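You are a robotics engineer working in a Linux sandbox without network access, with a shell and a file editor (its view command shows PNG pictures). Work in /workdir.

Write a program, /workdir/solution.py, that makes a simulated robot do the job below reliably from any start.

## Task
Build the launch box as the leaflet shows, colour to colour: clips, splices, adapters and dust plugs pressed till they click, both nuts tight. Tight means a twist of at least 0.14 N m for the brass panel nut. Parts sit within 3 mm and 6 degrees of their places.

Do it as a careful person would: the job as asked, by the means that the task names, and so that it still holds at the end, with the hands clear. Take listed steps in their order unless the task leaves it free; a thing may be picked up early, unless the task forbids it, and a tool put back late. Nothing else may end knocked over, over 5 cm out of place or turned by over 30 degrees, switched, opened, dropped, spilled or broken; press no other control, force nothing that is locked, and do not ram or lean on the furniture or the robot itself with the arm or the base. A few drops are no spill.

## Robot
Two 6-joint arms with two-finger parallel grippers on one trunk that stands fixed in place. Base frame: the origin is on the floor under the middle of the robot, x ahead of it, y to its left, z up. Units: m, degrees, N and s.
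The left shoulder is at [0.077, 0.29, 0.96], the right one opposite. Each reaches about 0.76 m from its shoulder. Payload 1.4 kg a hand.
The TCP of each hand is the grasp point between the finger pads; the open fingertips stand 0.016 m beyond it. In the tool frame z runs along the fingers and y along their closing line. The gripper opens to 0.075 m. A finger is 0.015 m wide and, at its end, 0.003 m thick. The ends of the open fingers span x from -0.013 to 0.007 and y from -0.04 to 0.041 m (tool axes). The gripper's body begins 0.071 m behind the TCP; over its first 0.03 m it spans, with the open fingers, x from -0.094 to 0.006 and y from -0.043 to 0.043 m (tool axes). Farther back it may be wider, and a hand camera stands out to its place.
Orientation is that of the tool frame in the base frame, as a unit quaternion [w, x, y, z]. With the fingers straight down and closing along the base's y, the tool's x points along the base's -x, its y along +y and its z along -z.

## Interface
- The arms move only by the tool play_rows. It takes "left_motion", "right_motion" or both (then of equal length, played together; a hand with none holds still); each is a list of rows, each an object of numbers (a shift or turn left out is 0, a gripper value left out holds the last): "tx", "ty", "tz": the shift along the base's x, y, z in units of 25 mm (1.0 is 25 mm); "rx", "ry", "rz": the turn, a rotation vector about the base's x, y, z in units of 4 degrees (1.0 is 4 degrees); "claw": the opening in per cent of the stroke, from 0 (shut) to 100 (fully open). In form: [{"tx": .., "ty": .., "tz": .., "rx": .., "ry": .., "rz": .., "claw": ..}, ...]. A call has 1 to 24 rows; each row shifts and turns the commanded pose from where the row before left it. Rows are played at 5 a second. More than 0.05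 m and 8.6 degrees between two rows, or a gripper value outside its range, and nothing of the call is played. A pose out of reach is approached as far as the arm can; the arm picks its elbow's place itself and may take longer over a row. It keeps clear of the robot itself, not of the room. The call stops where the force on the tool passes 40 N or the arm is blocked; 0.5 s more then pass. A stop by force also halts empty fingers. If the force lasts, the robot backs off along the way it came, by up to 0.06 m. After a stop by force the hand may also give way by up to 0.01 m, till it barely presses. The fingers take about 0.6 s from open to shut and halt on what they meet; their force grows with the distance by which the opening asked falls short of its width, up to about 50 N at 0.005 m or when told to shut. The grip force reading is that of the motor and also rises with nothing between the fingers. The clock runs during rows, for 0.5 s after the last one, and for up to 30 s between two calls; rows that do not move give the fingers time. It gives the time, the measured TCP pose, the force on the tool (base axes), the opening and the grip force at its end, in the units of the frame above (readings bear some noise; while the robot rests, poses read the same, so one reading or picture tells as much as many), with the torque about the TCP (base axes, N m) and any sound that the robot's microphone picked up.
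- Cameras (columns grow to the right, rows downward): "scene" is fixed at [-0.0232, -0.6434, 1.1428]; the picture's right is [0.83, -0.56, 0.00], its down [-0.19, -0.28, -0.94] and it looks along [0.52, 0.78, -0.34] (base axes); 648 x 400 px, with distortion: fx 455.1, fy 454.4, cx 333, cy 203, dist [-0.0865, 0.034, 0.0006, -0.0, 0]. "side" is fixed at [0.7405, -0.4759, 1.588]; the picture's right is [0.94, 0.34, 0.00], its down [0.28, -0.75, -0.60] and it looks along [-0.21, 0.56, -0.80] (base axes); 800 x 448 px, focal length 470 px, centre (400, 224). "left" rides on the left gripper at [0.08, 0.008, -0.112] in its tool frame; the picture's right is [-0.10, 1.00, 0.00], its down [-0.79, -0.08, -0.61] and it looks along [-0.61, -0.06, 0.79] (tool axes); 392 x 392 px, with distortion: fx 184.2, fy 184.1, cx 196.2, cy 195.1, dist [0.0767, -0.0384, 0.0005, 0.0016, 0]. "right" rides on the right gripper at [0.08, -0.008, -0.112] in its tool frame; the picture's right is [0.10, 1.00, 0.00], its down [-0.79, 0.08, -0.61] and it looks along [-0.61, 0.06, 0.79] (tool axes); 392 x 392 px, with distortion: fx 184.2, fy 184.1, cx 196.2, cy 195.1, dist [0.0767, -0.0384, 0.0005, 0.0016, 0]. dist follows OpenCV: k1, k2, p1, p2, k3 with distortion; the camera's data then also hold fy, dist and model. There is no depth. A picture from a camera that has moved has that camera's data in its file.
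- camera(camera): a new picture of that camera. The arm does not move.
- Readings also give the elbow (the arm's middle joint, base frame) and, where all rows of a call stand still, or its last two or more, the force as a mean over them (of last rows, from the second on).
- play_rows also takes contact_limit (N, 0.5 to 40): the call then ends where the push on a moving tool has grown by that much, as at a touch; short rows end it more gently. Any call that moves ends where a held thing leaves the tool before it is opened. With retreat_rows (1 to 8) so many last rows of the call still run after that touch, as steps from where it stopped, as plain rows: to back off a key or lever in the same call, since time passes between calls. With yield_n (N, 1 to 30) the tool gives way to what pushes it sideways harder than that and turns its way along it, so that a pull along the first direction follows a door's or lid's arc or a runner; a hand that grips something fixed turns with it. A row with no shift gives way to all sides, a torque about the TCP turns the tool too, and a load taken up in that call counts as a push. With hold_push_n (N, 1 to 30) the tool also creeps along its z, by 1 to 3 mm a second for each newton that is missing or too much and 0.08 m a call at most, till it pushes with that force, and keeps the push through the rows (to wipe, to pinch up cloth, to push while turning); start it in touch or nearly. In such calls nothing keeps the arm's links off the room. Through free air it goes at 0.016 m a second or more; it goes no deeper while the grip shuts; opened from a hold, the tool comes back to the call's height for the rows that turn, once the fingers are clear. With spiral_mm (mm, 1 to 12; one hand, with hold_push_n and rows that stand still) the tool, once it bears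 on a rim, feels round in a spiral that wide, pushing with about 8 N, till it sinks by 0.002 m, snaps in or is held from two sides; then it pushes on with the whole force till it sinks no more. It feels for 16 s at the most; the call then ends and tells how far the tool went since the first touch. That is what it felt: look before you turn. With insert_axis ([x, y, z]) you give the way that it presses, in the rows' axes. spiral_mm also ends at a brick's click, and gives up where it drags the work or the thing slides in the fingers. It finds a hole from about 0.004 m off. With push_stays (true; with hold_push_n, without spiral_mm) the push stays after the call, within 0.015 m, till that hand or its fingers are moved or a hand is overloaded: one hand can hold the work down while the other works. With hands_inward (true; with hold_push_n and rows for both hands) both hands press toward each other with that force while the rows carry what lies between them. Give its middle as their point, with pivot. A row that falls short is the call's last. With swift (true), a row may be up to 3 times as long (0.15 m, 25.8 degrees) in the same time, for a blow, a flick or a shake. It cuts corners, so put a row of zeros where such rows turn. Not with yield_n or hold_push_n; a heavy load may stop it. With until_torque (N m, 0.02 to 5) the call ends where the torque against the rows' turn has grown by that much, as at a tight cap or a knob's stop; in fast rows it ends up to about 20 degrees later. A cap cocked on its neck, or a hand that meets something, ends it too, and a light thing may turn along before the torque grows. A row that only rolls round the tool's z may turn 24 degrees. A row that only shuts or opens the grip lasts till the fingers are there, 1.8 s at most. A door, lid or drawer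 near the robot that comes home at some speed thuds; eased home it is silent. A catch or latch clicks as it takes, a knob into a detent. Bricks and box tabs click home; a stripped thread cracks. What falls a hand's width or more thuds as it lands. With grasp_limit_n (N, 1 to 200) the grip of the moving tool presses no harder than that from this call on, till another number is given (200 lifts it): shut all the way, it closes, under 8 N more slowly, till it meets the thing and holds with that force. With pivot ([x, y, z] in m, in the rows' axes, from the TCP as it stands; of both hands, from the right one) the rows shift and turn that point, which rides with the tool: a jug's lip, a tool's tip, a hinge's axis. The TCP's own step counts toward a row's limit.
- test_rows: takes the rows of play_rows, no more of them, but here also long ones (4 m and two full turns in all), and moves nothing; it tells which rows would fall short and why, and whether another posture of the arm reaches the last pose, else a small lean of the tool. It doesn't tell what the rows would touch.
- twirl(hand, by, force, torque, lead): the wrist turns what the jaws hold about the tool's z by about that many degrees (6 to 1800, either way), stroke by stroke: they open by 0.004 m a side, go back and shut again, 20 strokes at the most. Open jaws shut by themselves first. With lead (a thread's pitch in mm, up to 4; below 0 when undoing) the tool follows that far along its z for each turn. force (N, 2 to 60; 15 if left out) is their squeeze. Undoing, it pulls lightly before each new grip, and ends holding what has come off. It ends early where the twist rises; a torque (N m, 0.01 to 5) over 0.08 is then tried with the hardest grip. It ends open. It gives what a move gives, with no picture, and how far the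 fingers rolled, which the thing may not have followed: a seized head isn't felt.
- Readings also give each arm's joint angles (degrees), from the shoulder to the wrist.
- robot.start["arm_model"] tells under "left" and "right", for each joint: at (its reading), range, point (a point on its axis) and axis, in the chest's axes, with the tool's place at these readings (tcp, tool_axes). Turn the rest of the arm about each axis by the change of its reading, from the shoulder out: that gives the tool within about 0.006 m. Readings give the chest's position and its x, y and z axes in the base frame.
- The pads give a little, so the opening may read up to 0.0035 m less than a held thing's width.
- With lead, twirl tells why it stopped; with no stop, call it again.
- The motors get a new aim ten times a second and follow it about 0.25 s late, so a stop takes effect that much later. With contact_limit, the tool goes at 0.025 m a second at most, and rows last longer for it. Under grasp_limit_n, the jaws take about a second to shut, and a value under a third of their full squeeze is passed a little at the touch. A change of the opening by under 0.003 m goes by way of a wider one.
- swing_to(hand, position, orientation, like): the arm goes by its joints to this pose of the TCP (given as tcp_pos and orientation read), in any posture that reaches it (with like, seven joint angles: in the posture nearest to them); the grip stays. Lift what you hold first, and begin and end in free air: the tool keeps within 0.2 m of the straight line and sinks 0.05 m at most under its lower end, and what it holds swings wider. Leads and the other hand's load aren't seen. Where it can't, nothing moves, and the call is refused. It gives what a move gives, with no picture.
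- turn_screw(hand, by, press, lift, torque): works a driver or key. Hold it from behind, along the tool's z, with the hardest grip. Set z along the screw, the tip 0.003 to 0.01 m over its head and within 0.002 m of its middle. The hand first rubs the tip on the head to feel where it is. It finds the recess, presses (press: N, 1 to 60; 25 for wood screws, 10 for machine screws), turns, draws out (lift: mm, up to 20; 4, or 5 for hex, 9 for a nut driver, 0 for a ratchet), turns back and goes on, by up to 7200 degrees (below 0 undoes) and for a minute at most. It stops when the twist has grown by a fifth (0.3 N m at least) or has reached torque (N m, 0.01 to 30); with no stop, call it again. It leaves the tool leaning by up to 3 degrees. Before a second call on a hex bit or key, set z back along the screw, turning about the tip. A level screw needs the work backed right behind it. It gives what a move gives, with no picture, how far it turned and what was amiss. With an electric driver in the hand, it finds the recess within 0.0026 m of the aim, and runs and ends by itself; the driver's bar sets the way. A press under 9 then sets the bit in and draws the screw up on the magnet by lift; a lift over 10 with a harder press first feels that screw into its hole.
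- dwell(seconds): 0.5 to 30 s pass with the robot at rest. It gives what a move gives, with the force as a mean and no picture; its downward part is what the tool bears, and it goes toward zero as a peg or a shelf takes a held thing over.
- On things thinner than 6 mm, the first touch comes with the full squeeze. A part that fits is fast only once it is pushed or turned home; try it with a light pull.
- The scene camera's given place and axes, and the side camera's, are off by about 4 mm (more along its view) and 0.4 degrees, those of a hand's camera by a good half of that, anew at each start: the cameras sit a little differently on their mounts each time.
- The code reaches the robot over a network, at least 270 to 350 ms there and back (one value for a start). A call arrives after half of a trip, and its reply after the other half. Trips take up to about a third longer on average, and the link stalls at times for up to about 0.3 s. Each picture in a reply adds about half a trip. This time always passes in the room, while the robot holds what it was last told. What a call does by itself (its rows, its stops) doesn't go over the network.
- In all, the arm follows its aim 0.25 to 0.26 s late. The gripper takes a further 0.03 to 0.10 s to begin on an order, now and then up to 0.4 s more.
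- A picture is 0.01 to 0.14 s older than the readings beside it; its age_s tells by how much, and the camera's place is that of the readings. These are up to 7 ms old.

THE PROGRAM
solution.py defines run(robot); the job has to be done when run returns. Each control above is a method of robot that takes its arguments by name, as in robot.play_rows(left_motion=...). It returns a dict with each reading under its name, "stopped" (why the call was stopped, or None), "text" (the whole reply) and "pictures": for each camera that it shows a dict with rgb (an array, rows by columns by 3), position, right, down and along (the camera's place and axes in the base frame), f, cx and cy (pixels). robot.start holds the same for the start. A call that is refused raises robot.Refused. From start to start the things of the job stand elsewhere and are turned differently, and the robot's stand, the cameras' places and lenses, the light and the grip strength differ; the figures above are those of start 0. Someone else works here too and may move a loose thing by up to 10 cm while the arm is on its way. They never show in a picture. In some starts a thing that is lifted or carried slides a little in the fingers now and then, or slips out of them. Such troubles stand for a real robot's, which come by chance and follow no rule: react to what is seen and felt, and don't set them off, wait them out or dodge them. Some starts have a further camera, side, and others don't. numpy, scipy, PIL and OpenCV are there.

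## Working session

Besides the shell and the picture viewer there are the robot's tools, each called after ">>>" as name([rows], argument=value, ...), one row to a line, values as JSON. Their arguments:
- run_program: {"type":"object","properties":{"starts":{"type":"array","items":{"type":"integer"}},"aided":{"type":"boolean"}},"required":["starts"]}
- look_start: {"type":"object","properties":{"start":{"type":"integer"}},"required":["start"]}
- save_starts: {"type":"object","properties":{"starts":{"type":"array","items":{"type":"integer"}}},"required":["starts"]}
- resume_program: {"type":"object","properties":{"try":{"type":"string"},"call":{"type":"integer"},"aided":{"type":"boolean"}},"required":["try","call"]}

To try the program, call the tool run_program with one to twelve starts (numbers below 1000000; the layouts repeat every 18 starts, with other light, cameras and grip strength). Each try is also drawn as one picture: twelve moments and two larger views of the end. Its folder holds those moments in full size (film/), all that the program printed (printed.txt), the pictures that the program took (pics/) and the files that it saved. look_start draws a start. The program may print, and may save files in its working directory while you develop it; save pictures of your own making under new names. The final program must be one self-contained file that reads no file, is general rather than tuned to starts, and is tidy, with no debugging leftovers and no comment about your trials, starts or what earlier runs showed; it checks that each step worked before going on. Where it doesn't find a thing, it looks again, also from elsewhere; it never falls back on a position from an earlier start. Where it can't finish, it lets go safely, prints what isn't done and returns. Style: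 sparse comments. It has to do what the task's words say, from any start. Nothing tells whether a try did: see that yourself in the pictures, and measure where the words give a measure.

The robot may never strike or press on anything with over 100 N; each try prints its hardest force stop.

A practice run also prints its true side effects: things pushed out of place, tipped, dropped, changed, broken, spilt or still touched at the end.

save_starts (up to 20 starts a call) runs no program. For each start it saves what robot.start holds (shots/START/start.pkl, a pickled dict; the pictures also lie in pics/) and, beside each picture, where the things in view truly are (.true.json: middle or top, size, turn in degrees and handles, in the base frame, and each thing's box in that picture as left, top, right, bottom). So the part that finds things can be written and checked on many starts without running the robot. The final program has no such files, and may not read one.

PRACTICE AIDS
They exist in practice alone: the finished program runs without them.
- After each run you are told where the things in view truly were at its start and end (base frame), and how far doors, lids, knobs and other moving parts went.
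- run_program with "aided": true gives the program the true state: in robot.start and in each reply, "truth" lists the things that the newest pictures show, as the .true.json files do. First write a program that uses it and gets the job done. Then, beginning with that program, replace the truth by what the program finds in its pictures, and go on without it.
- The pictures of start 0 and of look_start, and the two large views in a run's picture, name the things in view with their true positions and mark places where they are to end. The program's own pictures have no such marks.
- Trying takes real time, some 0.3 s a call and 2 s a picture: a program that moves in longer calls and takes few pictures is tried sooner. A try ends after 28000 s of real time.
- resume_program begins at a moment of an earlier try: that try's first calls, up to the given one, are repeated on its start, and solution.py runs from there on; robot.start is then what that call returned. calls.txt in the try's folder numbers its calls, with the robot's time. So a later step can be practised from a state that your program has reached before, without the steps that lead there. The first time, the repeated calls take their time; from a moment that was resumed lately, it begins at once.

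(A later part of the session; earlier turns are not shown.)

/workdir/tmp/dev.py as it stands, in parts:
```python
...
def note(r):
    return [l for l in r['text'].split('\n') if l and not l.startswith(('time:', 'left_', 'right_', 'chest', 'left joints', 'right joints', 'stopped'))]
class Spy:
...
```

>>> run_program(starts=[9,14,0,11], aided=true)

```text
start 9: the program ran to its end; ended at 765 s after 545 calls; force stops 1, the hardest at 40 N; side effects: none; picture: runs/028_start9/film.png
truly, at the start (base frame, m): launch case middle [0.552, 0.169, 0.769], turned -91.0 degrees; yellow launch spool middle [0.514, 0.467, 0.753], turned -14.0 degrees; orange launch spool middle [0.414, 0.471, 0.753], turned -16.0 degrees; port panel middle [0.742, 0.482, 0.754], turned -91.0 degrees; hub clip middle [0.639, 0.336, 0.746], turned 86.0 degrees; hub clip middle [0.701, 0.243, 0.746], turned 23.0 degrees; mechanical splice middle [0.697, 0.271, 0.743], turned -36.0 degrees; mechanical splice middle [0.451, 0.23, 0.743], turned -103.0 degrees; brass panel nut middle [0.415, -0.066, 0.749], turned -17.0 degrees; brass panel nut middle [0.468, 0.005, 0.749], turned -102.0 degrees; blue panel adapter middle [0.398, -0.017, 0.753], turned 25.0 degrees; blue dust plug middle [0.658, 0.128, 0.75], turned -91.0 degrees; green panel adapter middle [0.397, -0.18, 0.753], turned -52.0 degrees; green dust plug middle [0.731, -0.085, 0.75], turned -109.0 degrees; beige panel adapter middle [0.671, -0.117, 0.753], turned -170.0 degrees; beige dust plug middle [0.727, 0.005, 0.75], turned 53.0 degrees
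truly, at the end (base frame, m): launch case middle [0.552, 0.169, 0.769], turned -91.0 degrees; yellow launch spool middle [0.514, 0.467, 0.753], turned -14.0 degrees; orange launch spool middle [0.415, 0.471, 0.753], turned -16.0 degrees; port panel middle [0.487, 0.621, 0.754], turned -20.0 degrees; hub clip middle [0.639, 0.336, 0.746], turned 86.0 degrees; hub clip middle [0.701, 0.243, 0.746], turned 23.0 degrees; mechanical splice middle [0.697, 0.271, 0.743], turned -36.0 degrees; mechanical splice middle [0.451, 0.23, 0.743], turned -103.0 degrees; brass panel nut middle [0.415, -0.066, 0.749], turned -17.0 degrees; brass panel nut middle [0.468, 0.005, 0.749], turned -102.0 degrees; blue panel adapter middle [0.398, -0.017, 0.753], turned 25.0 degrees; blue dust plug middle [0.658, 0.128, 0.75], turned -91.0 degrees; green panel adapter middle [0.397, -0.18, 0.753], turned -52.0 degrees; green dust plug middle [0.703, -0.087, 0.745], turned -80.0 degrees; beige panel adapter middle [0.671, -0.117, 0.753], turned -170.0 degrees; beige dust plug middle [0.705, 0.011, 0.745], turned 83.0 degrees
troubles 1 last

start 14: the program ran to its end; ended at 383 s after 241 calls; force stops 0; side effects: none; picture: runs/028_start14/film.png
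truly, at the start (base frame, m): launch case middle [0.549, 0.152, 0.769], turned -90.0 degrees; yellow launch spool middle [0.429, 0.45, 0.753], turned -3.0 degrees; orange launch spool middle [0.371, 0.336, 0.753], turned -88.0 degrees; port panel middle [0.595, 0.452, 0.754], turned -52.0 degrees; hub clip middle [0.425, 0.219, 0.746], turned 79.0 degrees; hub clip middle [0.343, 0.076, 0.746], turned 23.0 degrees; mechanical splice middle [0.52, -0.018, 0.749], turned -98.0 degrees; mechanical splice middle [0.688, 0.028, 0.743], turned 44.0 degrees; brass panel nut middle [0.439, -0.047, 0.749], turned 94.0 degrees; brass panel nut middle [0.474, -0.16, 0.749], turned 66.0 degrees; blue panel adapter middle [0.438, 0.007, 0.753], turned 15.0 degrees; blue dust plug middle [0.374, 0.029, 0.75], turned 95.0 degrees; green panel adapter middle [0.396, -0.039, 0.753], turned 93.0 degrees; green dust plug middle [0.708, 0.202, 0.75], turned -10.0 degrees; beige panel adapter middle [0.42, -0.103, 0.753], turned 125.0 degrees; beige dust plug middle [0.639, 0.017, 0.75], turned 51.0 degrees
truly, at the end (base frame, m): launch case middle [0.527, 0.162, 0.769], turned -96.0 degrees; yellow launch spool middle [0.429, 0.45, 0.753], turned -3.0 degrees; orange launch spool middle [0.371, 0.336, 0.753], turned -88.0 degrees; port panel middle [0.595, 0.452, 0.754], turned -52.0 degrees; hub clip middle [0.425, 0.219, 0.746], turned 79.0 degrees; hub clip middle [0.343, 0.076, 0.746], turned 23.0 degrees; mechanical splice middle [0.52, -0.018, 0.749], turned -98.0 degrees; mechanical splice middle [0.683, 0.032, 0.743], turned 44.0 degrees; brass panel nut middle [0.439, -0.047, 0.749], turned 94.0 degrees; brass panel nut middle [0.474, -0.16, 0.749], turned 66.0 degrees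; blue panel adapter middle [0.438, 0.007, 0.753], turned 15.0 degrees; blue dust plug middle [0.374, 0.029, 0.75], turned 95.0 degrees; green panel adapter middle [0.396, -0.039, 0.753], turned 93.0 degrees; green dust plug middle [0.708, 0.202, 0.75], turned -10.0 degrees; beige panel adapter middle [0.42, -0.103, 0.753], turned 125.0 degrees; beige dust plug middle [0.587, 0.026, 0.745], turned 82.0 degrees
troubles 0 last

start 0: the program ran to its end; ended at 280 s after 172 calls; force stops 0; side effects: none; picture: runs/028_start0/film.png
truly, at the start (base frame, m): launch case middle [0.587, 0.083, 0.769], turned -80.0 degrees; yellow launch spool middle [0.39, 0.32, 0.753], turned 154.0 degrees; orange launch spool middle [0.405, 0.473, 0.753], turned -49.0 degrees; port panel middle [0.585, 0.349, 0.754], turned -135.0 degrees; hub clip middle [0.38, 0.238, 0.746], turned 68.0 degrees; hub clip middle [0.39, 0.155, 0.746], turned -101.0 degrees; mechanical splice middle [0.399, -0.186, 0.743], turned 56.0 degrees; mechanical splice middle [0.444, 0.084, 0.743], turned 27.0 degrees; brass panel nut middle [0.469, -0.077, 0.749], turned -30.0 degrees; brass panel nut middle [0.392, -0.131, 0.749], turned -114.0 degrees; blue panel adapter middle [0.708, -0.075, 0.753], turned 51.0 degrees; blue dust plug middle [0.393, 0.051, 0.75], turned -171.0 degrees; green panel adapter middle [0.471, 0.137, 0.753], turned 31.0 degrees; green dust plug middle [0.417, -0.323, 0.75], turned 64.0 degrees; beige panel adapter middle [0.7, 0.007, 0.753], turned 86.0 degrees; beige dust plug middle [0.655, -0.247, 0.75], turned 67.0 degrees
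truly, at the end (base frame, m): launch case middle [0.587, 0.083, 0.769], turned -80.0 degrees; yellow launch spool middle [0.39, 0.32, 0.753], turned 154.0 degrees; orange launch spool middle [0.405, 0.473, 0.753], turned -49.0 degrees; port panel middle [0.585, 0.349, 0.754], turned -135.0 degrees; hub clip middle [0.38, 0.238, 0.746], turned 68.0 degrees; hub clip middle [0.39, 0.155, 0.746], turned -101.0 degrees; mechanical splice middle [0.399, -0.186, 0.743], turned 56.0 degrees; mechanical splice middle [0.444, 0.084, 0.743], turned 27.0 degrees; brass panel nut middle [0.469, -0.077, 0.749], turned -30.0 degrees; brass panel nut middle [0.392, -0.131, 0.749], turned -114.0 degrees; blue panel adapter middle [0.453, 0.225, 0.753], turned 47.0 degrees; blue dust plug middle [0.393, 0.051, 0.75], turned -171.0 degrees; green panel adapter middle [0.471, 0.137, 0.753], turned 31.0 degrees; green dust plug middle [0.417, -0.323, 0.75], turned 64.0 degrees; beige panel adapter middle [0.7, 0.007, 0.753], turned 86.0 degrees; beige dust plug middle [0.655, -0.247, 0.75], turned 67.0 degrees
troubles 0 last

start 11: the program ran to its end; ended at 802 s after 586 calls; force stops 3, the hardest at 40 N; side effects: none; picture: runs/028_start11/film.png
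truly, at the start (base frame, m): launch case middle [0.555, 0.11, 0.769], turned -90.0 degrees; yellow launch spool middle [0.445, 0.325, 0.753], turned 44.0 degrees; orange launch spool middle [0.458, 0.443, 0.753], turned -75.0 degrees; port panel middle [0.604, 0.369, 0.754], turned 92.0 degrees; hub clip middle [0.451, -0.103, 0.746], turned -180.0 degrees; hub clip middle [0.71, 0.063, 0.746], turned -91.0 degrees; mechanical splice middle [0.416, 0.238, 0.743], turned 2.0 degrees; mechanical splice middle [0.445, 0.103, 0.743], turned 133.0 degrees; brass panel nut middle [0.4, 0.14, 0.749], turned -2.0 degrees; brass panel nut middle [0.478, -0.251, 0.749], turned -60.0 degrees; blue panel adapter middle [0.682, -0.08, 0.753], turned 31.0 degrees; blue dust plug middle [0.368, -0.166, 0.75], turned 40.0 degrees; green panel adapter middle [0.689, 0.115, 0.753], turned 119.0 degrees; green dust plug middle [0.699, -0.124, 0.75], turned -5.0 degrees; beige panel adapter middle [0.467, -0.193, 0.753], turned -19.0 degrees; beige dust plug middle [0.434, -0.042, 0.75], turned 4.0 degrees
truly, at the end (base frame, m): launch case middle [0.528, 0.12, 0.769], turned -84.0 degrees; yellow launch spool middle [0.445, 0.325, 0.753], turned 44.0 degrees; orange launch spool middle [0.458, 0.443, 0.753], turned -75.0 degrees; port panel middle [0.604, 0.369, 0.754], turned 92.0 degrees; hub clip middle [0.451, -0.103, 0.746], turned -180.0 degrees; hub clip middle [0.71, 0.063, 0.746], turned -91.0 degrees; mechanical splice middle [0.416, 0.238, 0.743], turned 2.0 degrees; mechanical splice middle [0.442, 0.103, 0.743], turned 125.0 degrees; brass panel nut middle [0.4, 0.14, 0.749], turned -2.0 degrees; brass panel nut middle [0.478, -0.251, 0.749], turned -60.0 degrees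; blue panel adapter middle [0.434, 0.201, 0.753], turned 58.0 degrees; blue dust plug middle [0.368, -0.166, 0.75], turned 40.0 degrees; green panel adapter middle [0.399, 0.52, 0.753], turned -84.0 degrees; green dust plug middle [0.469, 0.193, 0.75], turned -142.0 degrees; beige panel adapter middle [0.467, -0.193, 0.753], turned -19.0 degrees; beige dust plug middle [0.434, -0.042, 0.75], turned 4.0 degrees
troubles 3 last
```

```bash
cd /workdir; for s in 9 14 0 11; do echo == $s; cut -c1-230 runs/028_start$s/trace.txt; done
```

```text
== 9
    0 #0 survey 
  case case/None(555,174,0.0 y-91 t0) panel panel/None(743,489,0.0 y-90 t0) 
   clip/1(638,342,2.9 y0 t0) spool/2(413,477,8.4 y0 t0) spool/3(513,474,7.1 y0 t0) plug/5(401,268,-0.9 y0 t0) splice/7(453,234,-3.2 y0 t0) clip/1(702,248,-0.0 y0 t0) nut/3(472,8,1.2 y0 t0) adapter/6(401,-14,-1.4 y0 t0) plug/6(661,
  208 #147 inspect plug/3(731,10,-1.4 y0 t0)
           -> True plug/3(727,11,0.0 y58 t0)
FAR 0.7271683614488489 [('beige dust plug', [0.727, 0.005, 0.75], 0)]
  228 #154 shift plug/3(727,11,0.0 y58 t0)
  228 #154  draw_near plug/3(727,11,0.0 y58 t0)
  257 #173 inspect plug/3(693,6,0.2 y54 t0)
           -> False plug/3(693,6,0.2 y54 t0)
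  265 #177 inspect plug/3(709,25,-0.1 y0 t0)
           -> True plug/3(715,11,0.0 y87 t103)
FAR 0.7161912423108375 [('beige dust plug', [0.712, 0.009, 0.745], 102)]
  284 #190 shift plug/3(715,11,0.0 y87 t103)
  284 #190  draw_near plug/3(715,11,0.0 y87 t103)
  325 #222 inspect plug/3(699,18,-0.1 y0 t0)
           -> True plug/3(708,16,0.0 y83 t103)
FAR 0.7074522392856032 [('beige dust plug', [0.705, 0.011, 0.745], 102)]
  332 #226 shift plug/3(708,16,0.0 y83 t103)
  332 #226  draw_near plug/3(708,16,0.0 y83 t103)
  367 #253 inspect plug/4(734,-80,0.5 y0 t0)
           -> True plug/4(738,-79,0.0 y68 t0)
FAR 0.7128347291847712 [('green dust plug', [0.731, -0.085, 0.75], 0)]
  394 #270 shift plug/4(738,-79,0.0 y68 t0)
  394 #270  draw_near plug/4(738,-79,0.0 y68 t0)
  417 #287 inspect plug/4(699,-93,-0.4 y69 t0)
           -> True plug/4(718,-80,0.0 y97 t103)
FAR 0.6940599288022621 [('green dust plug', [0.714, -0.085, 0.745], 102)]
  424 #293 shift plug/4(718,-80,0.0 y97 t103)
  424 #293  draw_near plug/4(718,-80,0.0 y97 t103)
  455 #316 inspect plug/4(710,-83,-0.1 y0 t0)
           -> True plug/4(717,-81,0.0 y96 t103)
FAR 0.6927951481003308 [('green dust plug', [0.713, -0.085, 0.745], 102)]
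  466 #325 shift plug/4(717,-81,0.0 y96 t103)
  466 #325  draw_near plug/4(717,-81,0.0 y96 t103)
  499 #351 inspect plug/4(709,-83,-0.1 y0 t0)
           -> True plug/4(718,-80,0.0 y96 t103)
FAR 0.6938337513611007 [('green dust plug', [0.713, -0.085, 0.745], 102)]
  514 #364 shift plug/4(718,-80,0.0 y96 t103)
  514 #364  draw_near plug/4(718,-80,0.0 y96 t103)
  546 #389 locate panel/None(743,489,0.0 y-90 t0)
  546 #389  search 
  546 #389  search 
FAR 0.7082637875747062 [('port panel', [0.742, 0.482, 0.754], 0)]
  560 #395 shift panel/None(743,488,0.0 y-90 t0)
  560 #395  draw_near panel/None(743,488,0.0 y-90 t0)
  594 #422 locate panel/None(707,478,0.0 y-90 t0)
  594 #422  search 
  594 #422  search 
FAR 0.7011205390891123 [('port panel', [0.736, 0.481, 0.754], 0)]
  596 #424 shift panel/None(736,486,0.0 y-91 t0)
  596 #424  draw_near panel/None(736,486,0.0 y-91 t0)
  ! 431 swing_to stopped (left hand): the force on the tool passed its limit at 40 N (the readings are from after the stop); the commanded pose is now the measured one ['stops so far: 1, the hardest at 40 N']
  ! 432 play_rows None ['stops so far: 1, the hardest at 40 N']
  ! 433 play_rows None ['stops so far: 1, the hardest at 40 N']
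  ! 434 play_rows None ['stops so far: 1, the hardest at 40 N']
  ! 435 dwell None ['stops so far: 1, the hardest at 40 N']
  ! 436 dwell None ['stops so far: 1, the hardest at 40 N']
  ! 437 dwell None ['stops so far: 1, the hardest at 40 N']
  618 #438 locate panel/None(700,476,0.0 y-91 t0)
  618 #438  search 
  618 #438  search 
  ! 439 play_rows None ['left hand out of reach, approached as far as the arm can: row 1 (row 1: the arm is stretched; short by 0.031 m and 2.0 degrees)', 'stops so far: 1, 
  ! 440 swing_to None ['stops so far: 1, the hardest at 40 N']
Trying again: the left arm stopped: out of reach.
  621 #440 locate panel/None(700,476,0.0 y-91 t0)
  621 #440  search 
  621 #440  search 
  ! 441 play_rows None ['stops so far: 1, the hardest at 40 N']
FAR 0.7010514729217726 [('port panel', [0.735, 0.48, 0.754], 0)]
  623 #442 shift panel/None(736,485,0.0 y-91 t0)
  623 #442  draw_near panel/None(736,485,0.0 y-91 t0)
  ! 443 play_rows None ['stops so far: 1, the hardest at 40 N']
  ! 445 dwell None ['stops so far: 1, the hardest at 40 N']
  ! 447 play_rows None ['stops so far: 1, the hardest at 40 N']
  ! 448 play_rows None ['stops so far: 1, the hardest at 40 N']
  ! 449 swing_to None ['stops so far: 1, the hardest at 40 N']
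  ! 451 swing_to None ['stops so far: 1, the hardest at 40 N']
  ! 452 swing_to None ['stops so far: 1, the hardest at 40 N']
  ! 453 swing_to None ['stops so far: 1, the hardest at 40 N']
  ! 454 play_rows None ['stops so far: 1, the hardest at 40 N']
  ! 455 play_rows None ['stops so far: 1, the hardest at 40 N']
  ! 456 play_rows None ['stops so far: 1, the hardest at 40 N']
  646 #457 locate panel/None(700,476,0.0 y-91 t0)
  646 #457  search 
  646 #457  search 
  ! 458 play_rows None ['stops so far: 1, the hardest at 40 N']
FAR 0.6961340789932 [('port panel', [0.731, 0.479, 0.754], 0)]
  648 #459 shift panel/None(732,483,0.0 y-91 t0)
  648 #459  draw_near panel/None(732,483,0.0 y-91 t0)
  ! 460 play_rows None ['stops so far: 1, the hardest at 40 N']
  ! 462 play_rows None ['stops so far: 1, the hardest at 40 N']
  ! 463 play_rows None ['stops so far: 1, the hardest at 40 N']
  ! 464 swing_to None ['stops so far: 1, the hardest at 40 N']
  ! 466 dwell None ['stops so far: 1, the hardest at 40 N']
  ! 468 swing_to None ['stops so far: 1, the hardest at 40 N']
  ! 469 swing_to None ['stops so far: 1, the hardest at 40 N']
  ! 470 swing_to None ['stops so far: 1, the hardest at 40 N']
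  ! 471 play_rows None ['stops so far: 1, the hardest at 40 N']
  ! 472 play_rows None ['stops so far: 1, the hardest at 40 N']
  ! 473 play_rows None ['stops so far: 1, the hardest at 40 N']
  670 #474 locate panel/None(696,476,0.0 y-91 t0)
  670 #474  search 
  670 #474  search 
  ! 475 play_rows None ['stops so far: 1, the hardest at 40 N']
FAR 0.6918373082998114 [('port panel', [0.727, 0.478, 0.754], 0)]
  672 #476 shift panel/None(727,483,0.0 y-91 t0)
  672 #476  draw_near panel/None(727,483,0.0 y-91 t0)
  ! 477 play_rows None ['stops so far: 1, the hardest at 40 N']
  ! 479 play_rows None ['stops so far: 1, the hardest at 40 N']
  ! 480 play_rows None ['stops so far: 1, the hardest at 40 N']
  ! 481 swing_to None ['stops so far: 1, the hardest at 40 N']
  ! 483 swing_to None ['stops so far: 1, the hardest at 40 N']
  ! 484 swing_to None ['stops so far: 1, the hardest at 40 N']
  ! 485 play_rows None ['stops so far: 1, the hardest at 40 N']
  ! 486 play_rows None ['stops so far: 1, the hardest at 40 N']
  ! 487 play_rows None ['stops so far: 1, the hardest at 40 N']
  691 #488 locate panel/None(691,474,0.0 y-91 t0)
  691 #488  search 
  691 #488  search 
  ! 489 play_rows None ['stops so far: 1, the hardest at 40 N']
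  ! 491 dwell None ['stops so far: 1, the hardest at 40 N']
  ! 493 dwell None ['stops so far: 1, the hardest at 40 N']
  ! 495 dwell None ['stops so far: 1, the hardest at 40 N']
  ! 497 dwell None ['stops so far: 1, the hardest at 40 N']
  ! 499 dwell None ['stops so far: 1, the hardest at 40 N']
FAR 0.682845904873012 [('port panel', [0.718, 0.476, 0.754], 0)]
  703 #499 shift panel/None(719,480,0.0 y-91 t0)
  703 #499  clear place/None(485,628,0.0 y-18 t0) panel/None(719,480,0.0 y-91 t0)
  703 #499  take left panel/None(719,480,0.0 y-91 t0) G(c5.9 p53 o75)
  ! 500 play_rows None ['stops so far: 1, the hardest at 40 N']
  ! 502 dwell None ['stops so far: 1, the hardest at 40 N']
  ! 504 dwell None ['stops so far: 1, the hardest at 40 N']
  ! 506 dwell None ['stops so far: 1, the hardest at 40 N']
  ! 508 play_rows None ['stops so far: 1, the hardest at 40 N']
  ! 509 play_rows None ['stops so far: 1, the hardest at 40 N']
  ! 510 swing_to None ['stops so far: 1, the hardest at 40 N']
  ! 512 swing_to None ['stops so far: 1, the hardest at 40 N']
  ! 513 swing_to None ['stops so far: 1, the hardest at 40 N']
  ! 514 swing_to None ['stops so far: 1, the hardest at 40 N']
  ! 515 play_rows None ['stops so far: 1, the hardest at 40 N']
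  ! 517 play_rows None ['stops so far: 1, the hardest at 40 N']
            -> width 65.5 grip [-0.84 -0.24 -0.47  0.11  0.07  0.41]
  726 #517  set_down left 
  ! 518 play_rows None ['stops so far: 1, the hardest at 40 N']
  ! 520 dwell None ['stops so far: 1, the hardest at 40 N']
  ! 522 dwell None ['stops so far: 1, the hardest at 40 N']
  ! 524 dwell None ['stops so far: 1, the hardest at 40 N']
  ! 526 dwell None ['stops so far: 1, the hardest at 40 N']
  ! 528 dwell None ['stops so far: 1, the hardest at 40 N']
  ! 529 play_rows None ['stops so far: 1, the hardest at 40 N']
  ! 530 play_rows None ['stops so far: 1, the hardest at 40 N']
  ! 531 swing_to None ['stops so far: 1, the hardest at 40 N']
  ! 532 swing_to None ['stops so far: 1, the hardest at 40 N']
  ! 533 swing_to None ['stops so far: 1, the hardest at 40 N']
  ! 534 swing_to None ['stops so far: 1, the hardest at 40 N']
  ! 535 swing_to None ['stops so far: 1, the hardest at 40 N']
  ! 536 swing_to None ['stops so far: 1, the hardest at 40 N']
  ! 537 swing_to None ['stops so far: 1, the hardest at 40 N']
  ! 538 play_rows None ['stops so far: 1, the hardest at 40 N']
  ! 539 play_rows None ['stops so far: 1, the hardest at 40 N']
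  754 #539  locate panel/None(489,629,0.0 y-19 t0)
  754 #539   search 
  754 #539   search 
  ! 540 play_rows None ['stops so far: 1, the hardest at 40 N']
  ! 542 dwell None ['stops so far: 1, the hardest at 40 N']
  ! 544 play_rows None ['stops so far: 1, the hardest at 40 N']
  ! 545 play_rows None ['stops so far: 1, the hardest at 40 N']
END t 765 calls 545 cpu 39 pics 101
== 14
    0 #0 survey 
  case case/None(553,152,0.0 y-90 t0) panel panel/None(600,451,0.0 y-52 t0) 
   clip/1(428,218,-0.1 y0 t0) spool/2(374,336,8.4 y0 t0) plug/4(712,201,0.4 y0 t0) spool/3(431,447,8.5 y0 t0) plug/3(643,16,-0.2 y0 t0) splice/7(691,26,-0.7 y0 t0) clip/1(344,76,-2.0 y0 t0) adapter/6(441,6,0.3 y0 t0) plug/6(376,29
  156 #101 inspect splice/7(691,26,-0.7 y0 t0)
           -> True splice/7(690,27,0.0 y43 t0)
FAR 0.6863004548045526 [('mechanical splice', [0.688, 0.028, 0.743], 0)]
  179 #110 shift splice/7(690,27,0.0 y43 t0)
  179 #110  draw_near splice/7(690,27,0.0 y43 t0)
  202 #124 inspect splice/7(687,35,6.8 y0 t0)
           -> True splice/7(692,27,0.0 y44 t0)
FAR 0.6881183009972072 [('mechanical splice', [0.688, 0.028, 0.743], 0)]
  207 #128 shift splice/7(692,27,0.0 y44 t0)
  207 #128  draw_near splice/7(692,27,0.0 y44 t0)
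  238 #151 inspect splice/7(679,23,6.8 y0 t0)
           -> True splice/7(690,28,0.0 y44 t0)
FAR 0.6867949496948859 [('mechanical splice', [0.688, 0.028, 0.743], 0)]
  245 #155 shift splice/7(690,28,0.0 y44 t0)
  245 #155  draw_near splice/7(690,28,0.0 y44 t0)
  263 #166 inspect splice/7(687,35,6.8 y0 t0)
           -> True splice/7(691,27,0.0 y44 t0)
FAR 0.687617527620027 [('mechanical splice', [0.688, 0.028, 0.743], 0)]
  271 #172 shift splice/7(691,27,0.0 y44 t0)
  271 #172  draw_near splice/7(691,27,0.0 y44 t0)
  294 #188 inspect adapter/5(691,-78,-0.6 y0 t0)
           -> True adapter/5(692,-79,0.0 y55 t0)
FAR 0.669047897104634 []
  320 #204 shift adapter/5(692,-79,0.0 y55 t0)
  320 #204  take right adapter/5(692,-79,0.0 y55 t0) G(c3.5 p53 o27)
            -> width 10.5 grip [ 0.05  0.    0.56 -0.    0.76  0.  ]
  343 #223  set_down right 
  358 #233 inspect adapter/5(398,167,0.0 y24 t0)
           -> True adapter/5(403,168,0.0 y23 t0)
FAR 0.3679069712874386 []
END t 382 calls 241 cpu 19 pics 66
== 0
    0 #0 survey 
  case case/None(591,83,0.0 y-80 t0) panel panel/None(589,349,0.0 y-135 t0) 
   clip/1(384,238,0.1 y0 t0) clip/1(394,155,-0.1 y0 t0) spool/3(393,320,7.0 y0 t0) adapter/4(475,136,0.2 y0 t0) spool/2(409,472,10.8 y0 t0) plug/5(549,-64,0.3 y0 t0) plug/6(397,51,-0.8 y0 t0) splice/7(447,84,-1.1 y0 t0) plug/3(707
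  161 #104 inspect plug/3(707,6,5.5 y0 t0)
           -> False plug/3(707,6,5.5 y0 t0)
  161 #104 inspect nut/3(472,-77,0.9 y0 t0)
           -> True nut/3(472,-77,0.0 y-1 t0)
FAR 0.4687394134408042 [('brass panel nut', [0.469, -0.077, 0.749], 0)]
  199 #127 inspect adapter/6(711,-75,1.4 y0 t0)
           -> True adapter/6(713,-73,0.0 y53 t0)
FAR 0.6914072163731906 [('blue panel adapter', [0.708, -0.075, 0.753], 0)]
  217 #134 shift adapter/6(713,-73,0.0 y53 t0)
  217 #134  take right adapter/6(713,-73,0.0 y53 t0) G(c5.0 p53 o31)
            -> width 10.5 grip [ 0.95  0.59 -0.14 -0.   -1.41  2.25]
  238 #151  set_down right 
  257 #164 inspect adapter/6(453,223,0.0 y48 t0)
           -> True adapter/6(458,225,0.0 y46 t0)
FAR 0.4048077172964557 [('blue panel adapter', [0.453, 0.225, 0.753], 0)]
END t 280 calls 172 cpu 14 pics 47
== 11
    0 #0 survey 
  case case/None(552,118,0.0 y-89 t0) panel panel/None(598,377,0.0 y93 t0) 
   spool/3(438,330,5.0 y0 t0) nut/3(396,146,1.8 y0 t0) splice/7(410,244,-0.3 y0 t0) spool/2(450,448,10.0 y0 t0) clip/1(708,73,-0.3 y0 t0) adapter/4(686,124,0.3 y0 t0) splice/7(441,110,-1.6 y0 t0) clip/1(450,-97,0.0 y0 t0) plug/3(4
  238 #165 inspect clip/1(708,73,-0.3 y0 t0)
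           -> True clip/1(707,72,0.0 y0 t0)
FAR 0.6854938231421853 [('hub clip', [0.71, 0.063, 0.746], 0)]
  261 #174 shift clip/1(707,72,0.0 y0 t0)
  261 #174  draw_near clip/1(707,72,0.0 y0 t0)
  311 #215 inspect clip/1(703,79,4.2 y0 t0)
           -> True clip/1(708,73,0.0 y0 t0)
FAR 0.6863074673088906 [('hub clip', [0.71, 0.063, 0.746], 0)]
  326 #228 shift clip/1(708,73,0.0 y0 t0)
  326 #228  draw_near clip/1(708,73,0.0 y0 t0)
  365 #260 inspect clip/1(677,66,0.4 y0 t0)
           -> False clip/1(677,66,0.4 y0 t0)
  380 #273 inspect clip/1(706,74,0.4 y0 t0)
           -> True clip/1(706,74,0.0 y3 t0)
FAR 0.6848557190743918 [('hub clip', [0.71, 0.063, 0.746], 0)]
  406 #295 shift clip/1(706,74,0.0 y3 t0)
  406 #295  draw_near clip/1(706,74,0.0 y3 t0)
  445 #325 inspect plug/4(698,-115,1.1 y0 t0)
           -> True plug/4(697,-114,0.0 y-2 t0)
FAR 0.6638874658540009 [('green dust plug', [0.699, -0.124, 0.75], 0)]
  463 #333 shift plug/4(697,-114,0.0 y-2 t0)
  463 #333  take right plug/4(697,-114,0.0 y-2 t0) G(c3.0 p48 o22)
            -> width 5.0 grip [-0.05  0.62  0.39 -0.   -0.02  1.11]
  488 #350  set_down right 
         slid True [ -0.29   0.18  -0.25   0.   -10.49   0.  ] pic 63
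  ! 360 swing_to stopped (right hand): the force on the tool passed its limit at 40 N (the readings are from after the stop); the commanded pose is now the measured one ['stops so far: 1, the hardest at 40 N']
  ! 361 swing_to None ['stops so far: 1, the hardest at 40 N']
  ! 362 swing_to None ['stops so far: 1, the hardest at 40 N']
  ! 363 play_rows None ['stops so far: 1, the hardest at 40 N']
  ! 364 play_rows None ['stops so far: 1, the hardest at 40 N']
  508 #364 inspect plug/4(460,206,0.0 y49 t0)
  ! 365 play_rows None ['stops so far: 1, the hardest at 40 N']
  ! 366 play_rows None ['stops so far: 1, the hardest at 40 N']
  ! 367 play_rows None ['stops so far: 1, the hardest at 40 N']
  ! 369 dwell None ['stops so far: 1, the hardest at 40 N']
  ! 371 dwell None ['stops so far: 1, the hardest at 40 N']
  ! 373 dwell None ['stops so far: 1, the hardest at 40 N']
  ! 375 play_rows None ['stops so far: 1, the hardest at 40 N']
  ! 377 dwell None ['stops so far: 1, the hardest at 40 N']
           -> False plug/4(460,206,0.0 y49 t0)
  532 #378 inspect adapter/4(685,124,0.0 y117 t0)
  ! 379 play_rows None ['stops so far: 1, the hardest at 40 N']
  ! 381 play_rows None ['stops so far: 1, the hardest at 40 N']
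           -> True adapter/4(687,123,0.0 y119 t0)
FAR 0.651368945840142 [('green panel adapter', [0.689, 0.115, 0.753], 0)]
  538 #382 shift adapter/4(687,123,0.0 y119 t0)
  538 #382  take left adapter/4(687,123,0.0 y119 t0) G(c4.6 p53 o27)
  ! 383 play_rows None ['stops so far: 1, the hardest at 40 N']
  ! 385 dwell None ['stops so far: 1, the hardest at 40 N']
  ! 387 dwell None ['stops so far: 1, the hardest at 40 N']
  ! 389 dwell None ['stops so far: 1, the hardest at 40 N']
  ! 391 dwell None ['stops so far: 1, the hardest at 40 N']
  ! 393 dwell None ['stops so far: 1, the hardest at 40 N']
  ! 394 play_rows None ['stops so far: 1, the hardest at 40 N']
  ! 395 swing_to None ['stops so far: 1, the hardest at 40 N']
  ! 396 swing_to None ['stops so far: 1, the hardest at 40 N']
  ! 397 swing_to None ['stops so far: 1, the hardest at 40 N']
  ! 399 dwell None ['stops so far: 1, the hardest at 40 N']
  ! 401 swing_to None ['stops so far: 1, the hardest at 40 N']
  ! 402 swing_to None ['stops so far: 1, the hardest at 40 N']
  ! 403 swing_to None ['stops so far: 1, the hardest at 40 N']
  ! 404 swing_to None ['stops so far: 1, the hardest at 40 N']
  ! 405 swing_to None ['stops so far: 1, the hardest at 40 N']
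  ! 406 swing_to None ['stops so far: 1, the hardest at 40 N']
Trying again: the fingers do not get down beside the adapter.
  ! 407 swing_to None ['stops so far: 1, the hardest at 40 N']
  ! 408 play_rows None ['stops so far: 1, the hardest at 40 N']
  ! 409 play_rows None ['stops so far: 1, the hardest at 40 N']
  569 #409 inspect adapter/4(689,124,-0.1 y115 t0)
  ! 410 play_rows None ['stops so far: 1, the hardest at 40 N']
  ! 412 dwell None ['stops so far: 1, the hardest at 40 N']
  ! 414 play_rows None ['stops so far: 1, the hardest at 40 N']
  ! 416 dwell None ['stops so far: 1, the hardest at 40 N']
  ! 418 dwell None ['stops so far: 1, the hardest at 40 N']
  ! 420 dwell None ['stops so far: 1, the hardest at 40 N']
  ! 422 dwell None ['stops so far: 1, the hardest at 40 N']
  ! 424 dwell None ['stops so far: 1, the hardest at 40 N']
           -> True adapter/4(684,126,0.0 y120 t0)
FAR 0.6477249439532922 [('green panel adapter', [0.689, 0.115, 0.753], 0)]
  586 #424 shift adapter/4(684,126,0.0 y120 t0)
  586 #424  take left adapter/4(684,126,0.0 y120 t0) G(c9.4 p48 o27)
  ! 425 play_rows None ['stops so far: 1, the hardest at 40 N']
  ! 427 dwell None ['stops so far: 1, the hardest at 40 N']
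  ! 429 play_rows None ['stops so far: 1, the hardest at 40 N']
Trying again: a pose is out of reach.
  ! 430 swing_to None ['stops so far: 1, the hardest at 40 N']
  ! 431 play_rows None ['stops so far: 1, the hardest at 40 N']
  ! 432 play_rows None ['stops so far: 1, the hardest at 40 N']
  597 #432 inspect adapter/4(690,125,0.8 y118 t0)
  ! 433 play_rows None ['stops so far: 1, the hardest at 40 N']
  ! 435 dwell None ['stops so far: 1, the hardest at 40 N']
  ! 437 play_rows None ['stops so far: 1, the hardest at 40 N']
  ! 439 dwell None ['stops so far: 1, the hardest at 40 N']
  ! 441 dwell None ['stops so far: 1, the hardest at 40 N']
  ! 443 dwell None ['stops so far: 1, the hardest at 40 N']
  ! 445 dwell None ['stops so far: 1, the hardest at 40 N']
  ! 447 dwell None ['stops so far: 1, the hardest at 40 N']
           -> True adapter/4(684,125,0.0 y120 t0)
FAR 0.6485508040057698 [('green panel adapter', [0.689, 0.115, 0.753], 0)]
  613 #447 shift adapter/4(684,125,0.0 y120 t0)
  613 #447  take left adapter/4(684,125,0.0 y120 t0) G(c9.7 p48 o27)
  ! 448 play_rows None ['stops so far: 1, the hardest at 40 N']
  ! 449 dwell None ['stops so far: 1, the hardest at 40 N']
  ! 450 dwell None ['stops so far: 1, the hardest at 40 N']
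  ! 451 dwell None ['stops so far: 1, the hardest at 40 N']
  ! 453 dwell None ['stops so far: 1, the hardest at 40 N']
  ! 455 dwell None ['stops so far: 1, the hardest at 40 N']
  ! 457 dwell None ['stops so far: 1, the hardest at 40 N']
  ! 459 dwell None ['stops so far: 1, the hardest at 40 N']
  ! 461 dwell None ['stops so far: 1, the hardest at 40 N']
  ! 462 play_rows None ['stops so far: 1, the hardest at 40 N']
  ! 463 swing_to None ['stops so far: 1, the hardest at 40 N']
  ! 465 dwell None ['stops so far: 1, the hardest at 40 N']
  ! 467 dwell None ['stops so far: 1, the hardest at 40 N']
  ! 469 dwell None ['stops so far: 1, the hardest at 40 N']
  ! 471 dwell None ['stops so far: 1, the hardest at 40 N']
  ! 473 dwell None ['stops so far: 1, the hardest at 40 N']
  ! 474 swing_to None ['stops so far: 1, the hardest at 40 N']
  ! 475 swing_to None ['stops so far: 1, the hardest at 40 N']
  ! 476 swing_to None ['stops so far: 1, the hardest at 40 N']
  ! 477 swing_to None ['stops so far: 1, the hardest at 40 N']
  ! 478 swing_to None ['stops so far: 1, the hardest at 40 N']
  ! 479 swing_to None ['stops so far: 1, the hardest at 40 N']
  ! 480 swing_to None ['stops so far: 1, the hardest at 40 N']
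  ! 481 swing_to None ['stops so far: 1, the hardest at 40 N']
  ! 482 play_rows None ['stops so far: 1, the hardest at 40 N']
  ! 484 dwell None ['stops so far: 1, the hardest at 40 N']
  ! 486 dwell None ['stops so far: 1, the hardest at 40 N']
  ! 488 play_rows stopped in row 4 (left hand): the force on the tool passed its limit at 40 N (the readings are from after the stop); the commanded pose is now the measured one ['stops so far: 2, the hardest at 40 N']
  ! 489 swing_to None ['stops so far: 2, the hardest at 40 N']
Trying again: the left arm stopped: stopped in row 4 (left hand): the force on the tool passed its limit at 40 N (the readings are from after the stop); the commanded pose is now the measured one.
  ! 490 play_rows None ['stops so far: 2, the hardest at 40 N']
  ! 491 play_rows None ['stops so far: 2, the hardest at 40 N']
  ! 492 swing_to None ['stops so far: 2, the hardest at 40 N']
  664 #492 set_down left 
  ! 493 play_rows None ['stops so far: 2, the hardest at 40 N']
  ! 494 play_rows None ['stops so far: 2, the hardest at 40 N']
  ! 496 dwell None ['stops so far: 2, the hardest at 40 N']
  ! 498 play_rows None ['stops so far: 2, the hardest at 40 N']
  ! 499 swing_to None ['stops so far: 2, the hardest at 40 N']
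  ! 500 swing_to None ['stops so far: 2, the hardest at 40 N']
  ! 501 swing_to None ['stops so far: 2, the hardest at 40 N']
  ! 502 play_rows None ['stops so far: 2, the hardest at 40 N']
  ! 503 play_rows None ['stops so far: 2, the hardest at 40 N']
  684 #503 inspect adapter/4(393,528,0.0 y-84 t0)
  ! 504 play_rows None ['stops so far: 2, the hardest at 40 N']
  ! 506 play_rows None ['stops so far: 2, the hardest at 40 N']
  ! 508 dwell None ['stops so far: 2, the hardest at 40 N']
           -> True adapter/4(391,526,0.0 y97 t0)
FAR 0.40063454717010527 [('green panel adapter', [0.399, 0.52, 0.753], 0)]
  ! 510 swing_to None ['stops so far: 2, the hardest at 40 N']
  ! 511 play_rows None ['stops so far: 2, the hardest at 40 N']
  ! 512 play_rows None ['stops so far: 2, the hardest at 40 N']
  696 #512 inspect adapter/6(680,-70,0.0 y35 t0)
  ! 513 play_rows None ['stops so far: 2, the hardest at 40 N']
  ! 514 play_rows None ['stops so far: 2, the hardest at 40 N']
  ! 516 dwell None ['stops so far: 2, the hardest at 40 N']
  ! 518 dwell None ['stops so far: 2, the hardest at 40 N']
  ! 520 dwell None ['stops so far: 2, the hardest at 40 N']
  ! 522 dwell None ['stops so far: 2, the hardest at 40 N']
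  ! 524 dwell None ['stops so far: 2, the hardest at 40 N']
  ! 525 play_rows None ['stops so far: 2, the hardest at 40 N']
  ! 526 dwell None ['stops so far: 2, the hardest at 40 N']
  ! 527 dwell None ['stops so far: 2, the hardest at 40 N']
  ! 528 dwell None ['stops so far: 2, the hardest at 40 N']
  ! 530 dwell None ['stops so far: 2, the hardest at 40 N']
           -> True adapter/6(678,-73,0.0 y34 t0)
FAR 0.6585423605899108 [('blue panel adapter', [0.682, -0.08, 0.753], 0)]
  722 #531 shift adapter/6(678,-73,0.0 y34 t0)
  722 #531  take right adapter/6(678,-73,0.0 y34 t0) G(c2.6 p48 o27)
  ! 532 play_rows None ['stops so far: 2, the hardest at 40 N']
  ! 534 dwell None ['stops so far: 2, the hardest at 40 N']
  ! 536 play_rows None ['stops so far: 2, the hardest at 40 N']
  ! 537 play_rows None ['stops so far: 2, the hardest at 40 N']
  ! 539 swing_to None ['stops so far: 2, the hardest at 40 N']
  ! 540 swing_to None ['stops so far: 2, the hardest at 40 N']
  ! 541 swing_to None ['stops so far: 2, the hardest at 40 N']
  ! 542 swing_to None ['stops so far: 2, the hardest at 40 N']
  ! 543 swing_to None ['stops so far: 2, the hardest at 40 N']
  ! 544 swing_to None ['stops so far: 2, the hardest at 40 N']
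  ! 545 swing_to None ['stops so far: 2, the hardest at 40 N']
  ! 546 swing_to None ['stops so far: 2, the hardest at 40 N']
  ! 547 play_rows None ['stops so far: 2, the hardest at 40 N']
  ! 549 play_rows None ['stops so far: 2, the hardest at 40 N']
            -> width 10.6 grip [-1.28  0.88  0.32  0.   -0.16 -0.48]
  744 #549  set_down right 
  ! 550 play_rows None ['stops so far: 2, the hardest at 40 N']
  ! 552 dwell None ['stops so far: 2, the hardest at 40 N']
  ! 554 dwell None ['stops so far: 2, the hardest at 40 N']
  ! 556 dwell None ['stops so far: 2, the hardest at 40 N']
  ! 558 dwell None ['stops so far: 2, the hardest at 40 N']
  ! 560 dwell None ['stops so far: 2, the hardest at 40 N']
         slid False [ 0.96 -1.04  0.86 -0.   28.25  0.  ] pic 86
  ! 561 play_rows None ['stops so far: 2, the hardest at 40 N']
  ! 562 swing_to None ['stops so far: 2, the hardest at 40 N']
  ! 563 swing_to None ['stops so far: 2, the hardest at 40 N']
  ! 564 swing_to None ['stops so far: 2, the hardest at 40 N']
  ! 565 swing_to None ['stops so far: 2, the hardest at 40 N']
  ! 566 swing_to stopped (right hand): the force on the tool passed its limit at 40 N (the readings are from after the stop); the commanded pose is now the measured one ['stops so far: 3, the hardest at 40 N']
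  ! 567 swing_to None ['stops so far: 3, the hardest at 40 N']
  ! 568 swing_to None ['stops so far: 3, the hardest at 40 N']
  ! 569 play_rows None ['stops so far: 3, the hardest at 40 N']
  ! 570 play_rows None ['stops so far: 3, the hardest at 40 N']
  772 #570 inspect adapter/6(427,199,0.0 y59 t0)
  ! 571 play_rows None ['stops so far: 3, the hardest at 40 N']
  ! 572 play_rows None ['stops so far: 3, the hardest at 40 N']
  ! 573 play_rows None ['stops so far: 3, the hardest at 40 N']
  ! 575 dwell None ['stops so far: 3, the hardest at 40 N']
  ! 577 dwell None ['stops so far: 3, the hardest at 40 N']
  ! 579 dwell None ['stops so far: 3, the hardest at 40 N']
  ! 581 play_rows None ['stops so far: 3, the hardest at 40 N']
  ! 583 dwell None ['stops so far: 3, the hardest at 40 N']
           -> True adapter/6(430,207,0.0 y59 t0)
FAR 0.3814788386449311 [('blue panel adapter', [0.434, 0.201, 0.753], 0)]
  ! 585 play_rows None ['stops so far: 3, the hardest at 40 N']
  ! 586 play_rows None ['stops so far: 3, the hardest at 40 N']
END t 802 calls 586 cpu 36 pics 89
```

```bash
cd /workdir && sed -i "s/'right joints', 'stopped'))/'right joints', 'stopped', 'stops so far'))/" tmp/dev.py && cat src/a_geom.py
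```

```text
"""Builds the launch box: spools, hub clips, splices, panel, nuts, adapters, dust plugs.

The arms calibrate themselves on the case, bring it within upright reach and then fit each part
with an upright hand, aimed by what the hand camera sees of both the part and its seat.
"""
import contextlib
import itertools
from collections import namedtuple

import cv2
import numpy as np
from scipy.spatial import ConvexHull
from scipy.spatial.transform import Rotation

rad = np.radians
norm = np.linalg.norm
MM = 1e-3
UP = np.array([0.0, 0.0, 1.0])
TABLE = 0.74
SIGN = {'left': -1, 'right': 1}


# ---------------------------------------------------------------- geometry

def rot_x(a):
    c, s = np.cos(a), np.sin(a)
    return np.array([[1, 0, 0], [0, c, -s], [0, s, c]])


def rot_y(a):
    c, s = np.cos(a), np.sin(a)
    return np.array([[c, 0, s], [0, 1, 0], [-s, 0, c]])


def rot_z(a):
    c, s = np.cos(a), np.sin(a)
    return np.array([[c, -s, 0], [s, c, 0], [0, 0, 1]])


def rot(v):
    return cv2.Rodrigues(np.array(v, float))[0]


def rotvec(R):
    return Rotation.from_matrix(R).as_rotvec()


def unit(v):
    return v / (norm(v, axis=-1, keepdims=True) + 1e-12)


def wrap(a, period=2 * np.pi):
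    return (a + period / 2) % period - period / 2


def pose(R=None, p=(0, 0, 0)):
    T = np.eye(4)
    T[:3, 3] = p
    if R is not None:
        T[:3, :3] = R
    return T


def flat(x, y, yaw, z=TABLE):
    return pose(rot_z(yaw), (x, y, z))


def inv(T):
    return pose(T[:3, :3].T, -T[:3, :3].T @ T[:3, 3])


def apply(T, X):
    return np.asarray(X) @ T[:3, :3].T + T[:3, 3]


def twist(v):
    return pose(rot(v[3:]), v[:3])


def untwist(T):
    return np.r_[T[:3, 3], rotvec(T[:3, :3])]


def shifted(T, d):
    return pose(T[:3, :3], T[:3, 3] + d)


def turned(T, v, about):
    """T turned by the rotation vector v about a point, both in T's parent frame."""
    return pose(rot(v) @ T[:3, :3], about + rot(v) @ (T[:3, 3] - about))


def yaw_of(T):
    return np.arctan2(T[1, 0], T[0, 0])


def bearing(v):
    return np.arctan2(v[1], v[0])


def tilt_of(T):
    return np.arccos(np.clip(T[2, 2], -1, 1))


def aligning(a, b):
    """The least rotation vector that takes direction a to b."""
    c = np.cross(a, b)
    return unit(c) * np.arctan2(norm(c), np.dot(a, b))


def jacobian(f, x, step):
    y = f(x)
    return y, np.column_stack([(f(x + e * step) - y) / step for e in np.eye(len(x))])


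# ---------------------------------------------------------------- kinematics

TOOL = np.array([0.044, 0.0, 0.1663])
UPPER, FORE, FORE_RISE, WRIST = 0.264, 0.245, 0.06, 0.0739
Q_LOW, Q_HIGH = rad([-110, -40, 19, -88, -88, -118]), rad([110, 118, 170, 88, 88, 118])


def shoulder(side):
    return np.array([0.06, -0.3 * SIGN[side], 0.96])


def chain(side, q):
    """Points on the joint axes, the axes, and the tool's pose."""
    A = rot_z(q[0])
    p0 = shoulder(side)
    p1 = p0 + 0.02 * A[:, 0]
    p2 = p1 + A @ rot_y(q[1]) @ [0, 0, UPPER]
    p3 = p2 + A @ rot_y(q[1] + q[2]) @ [-FORE_RISE, 0, FORE]
    L = A @ rot_y(q[1] + q[2] + q[3])
    p4 = p3 + WRIST * L[:, 2]
    R = L @ rot_x(q[4]) @ rot_z(q[5])
    axes = np.array([UP, A[:, 1], A[:, 1], A[:, 1], L[:, 0], R[:, 2]])
    return np.array([p0, p1, p2, p3, p4, p4]), axes, pose(R, p4 + R @ TOOL)


def forward(side, q):
    return chain(side, q)[2]


def inverse(side, T):
    R = T[:3, :3]
    w = T[:3, 3] - R @ TOOL - shoulder(side)
    q1 = np.arctan2(w[1], w[0])
    M = rot_z(-q1) @ R
    q5 = -np.arcsin(np.clip(M[1, 2], -1, 1))
    pitch = np.arctan2(M[0, 2], M[2, 2]) % (2 * np.pi)
    q6 = yaw_of((rot_y(pitch) @ rot_x(q5)).T @ M)
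    r = np.hypot(w[0], w[1]) - 0.02 - WRIST * np.sin(pitch)
    u = w[2] - WRIST * np.cos(pitch)
    fore = np.hypot(FORE, FORE_RISE)
    c = (r * r + u * u - UPPER ** 2 - fore ** 2) / (2 * UPPER * fore)
    if abs(c) > 1:
        return None
    bend = np.arccos(c)
    q2 = np.arctan2(r, u) - np.arctan2(fore * np.sin(bend), UPPER + fore * c)
    q3 = bend + np.arctan2(FORE_RISE, FORE)
    return np.array([q1, q2, q3, pitch - q2 - q3, q5, q6])


def slack(q):
    """Degrees to the nearest joint limit."""
    return -90.0 if q is None else np.degrees(min((q - Q_LOW).min(), (Q_HIGH - q).min()))


def tool_jacobian(side, q):
    points, axes, T = chain(side, q)
    return np.vstack([np.cross(axes, T[:3, 3] - points).T, axes.T])


def gravity(side, q):
    """Rough torque of the arm's weight on each joint."""
    p, axes, T = chain(side, q)
    centres = np.array([p[0], (p[1] + p[2]) / 2, (p[2] + p[3]) / 2, (p[3] + p[4]) / 2,
                        p[4] + 0.03 * T[:3, 2], p[4] + 0.085 * T[:3, 2]])
    mass = np.array([0, 1.47, 0.98, 0.47, 0.4, 0.7])
    arm = np.cumsum((mass[:, None] * centres)[::-1], 0)[::-1] - np.cumsum(mass[::-1])[::-1, None] * p
    return 9.81 * (axes[:, 1] * arm[:, 0] - axes[:, 0] * arm[:, 1])


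def downward(yaw, pitch=0.0):
    """Fingers down, camera behind them as seen along yaw; pitch swings the fingertips ahead."""
    return rot_z(yaw) @ rot_y(-pitch) @ np.diag([-1.0, 1.0, -1.0])
```

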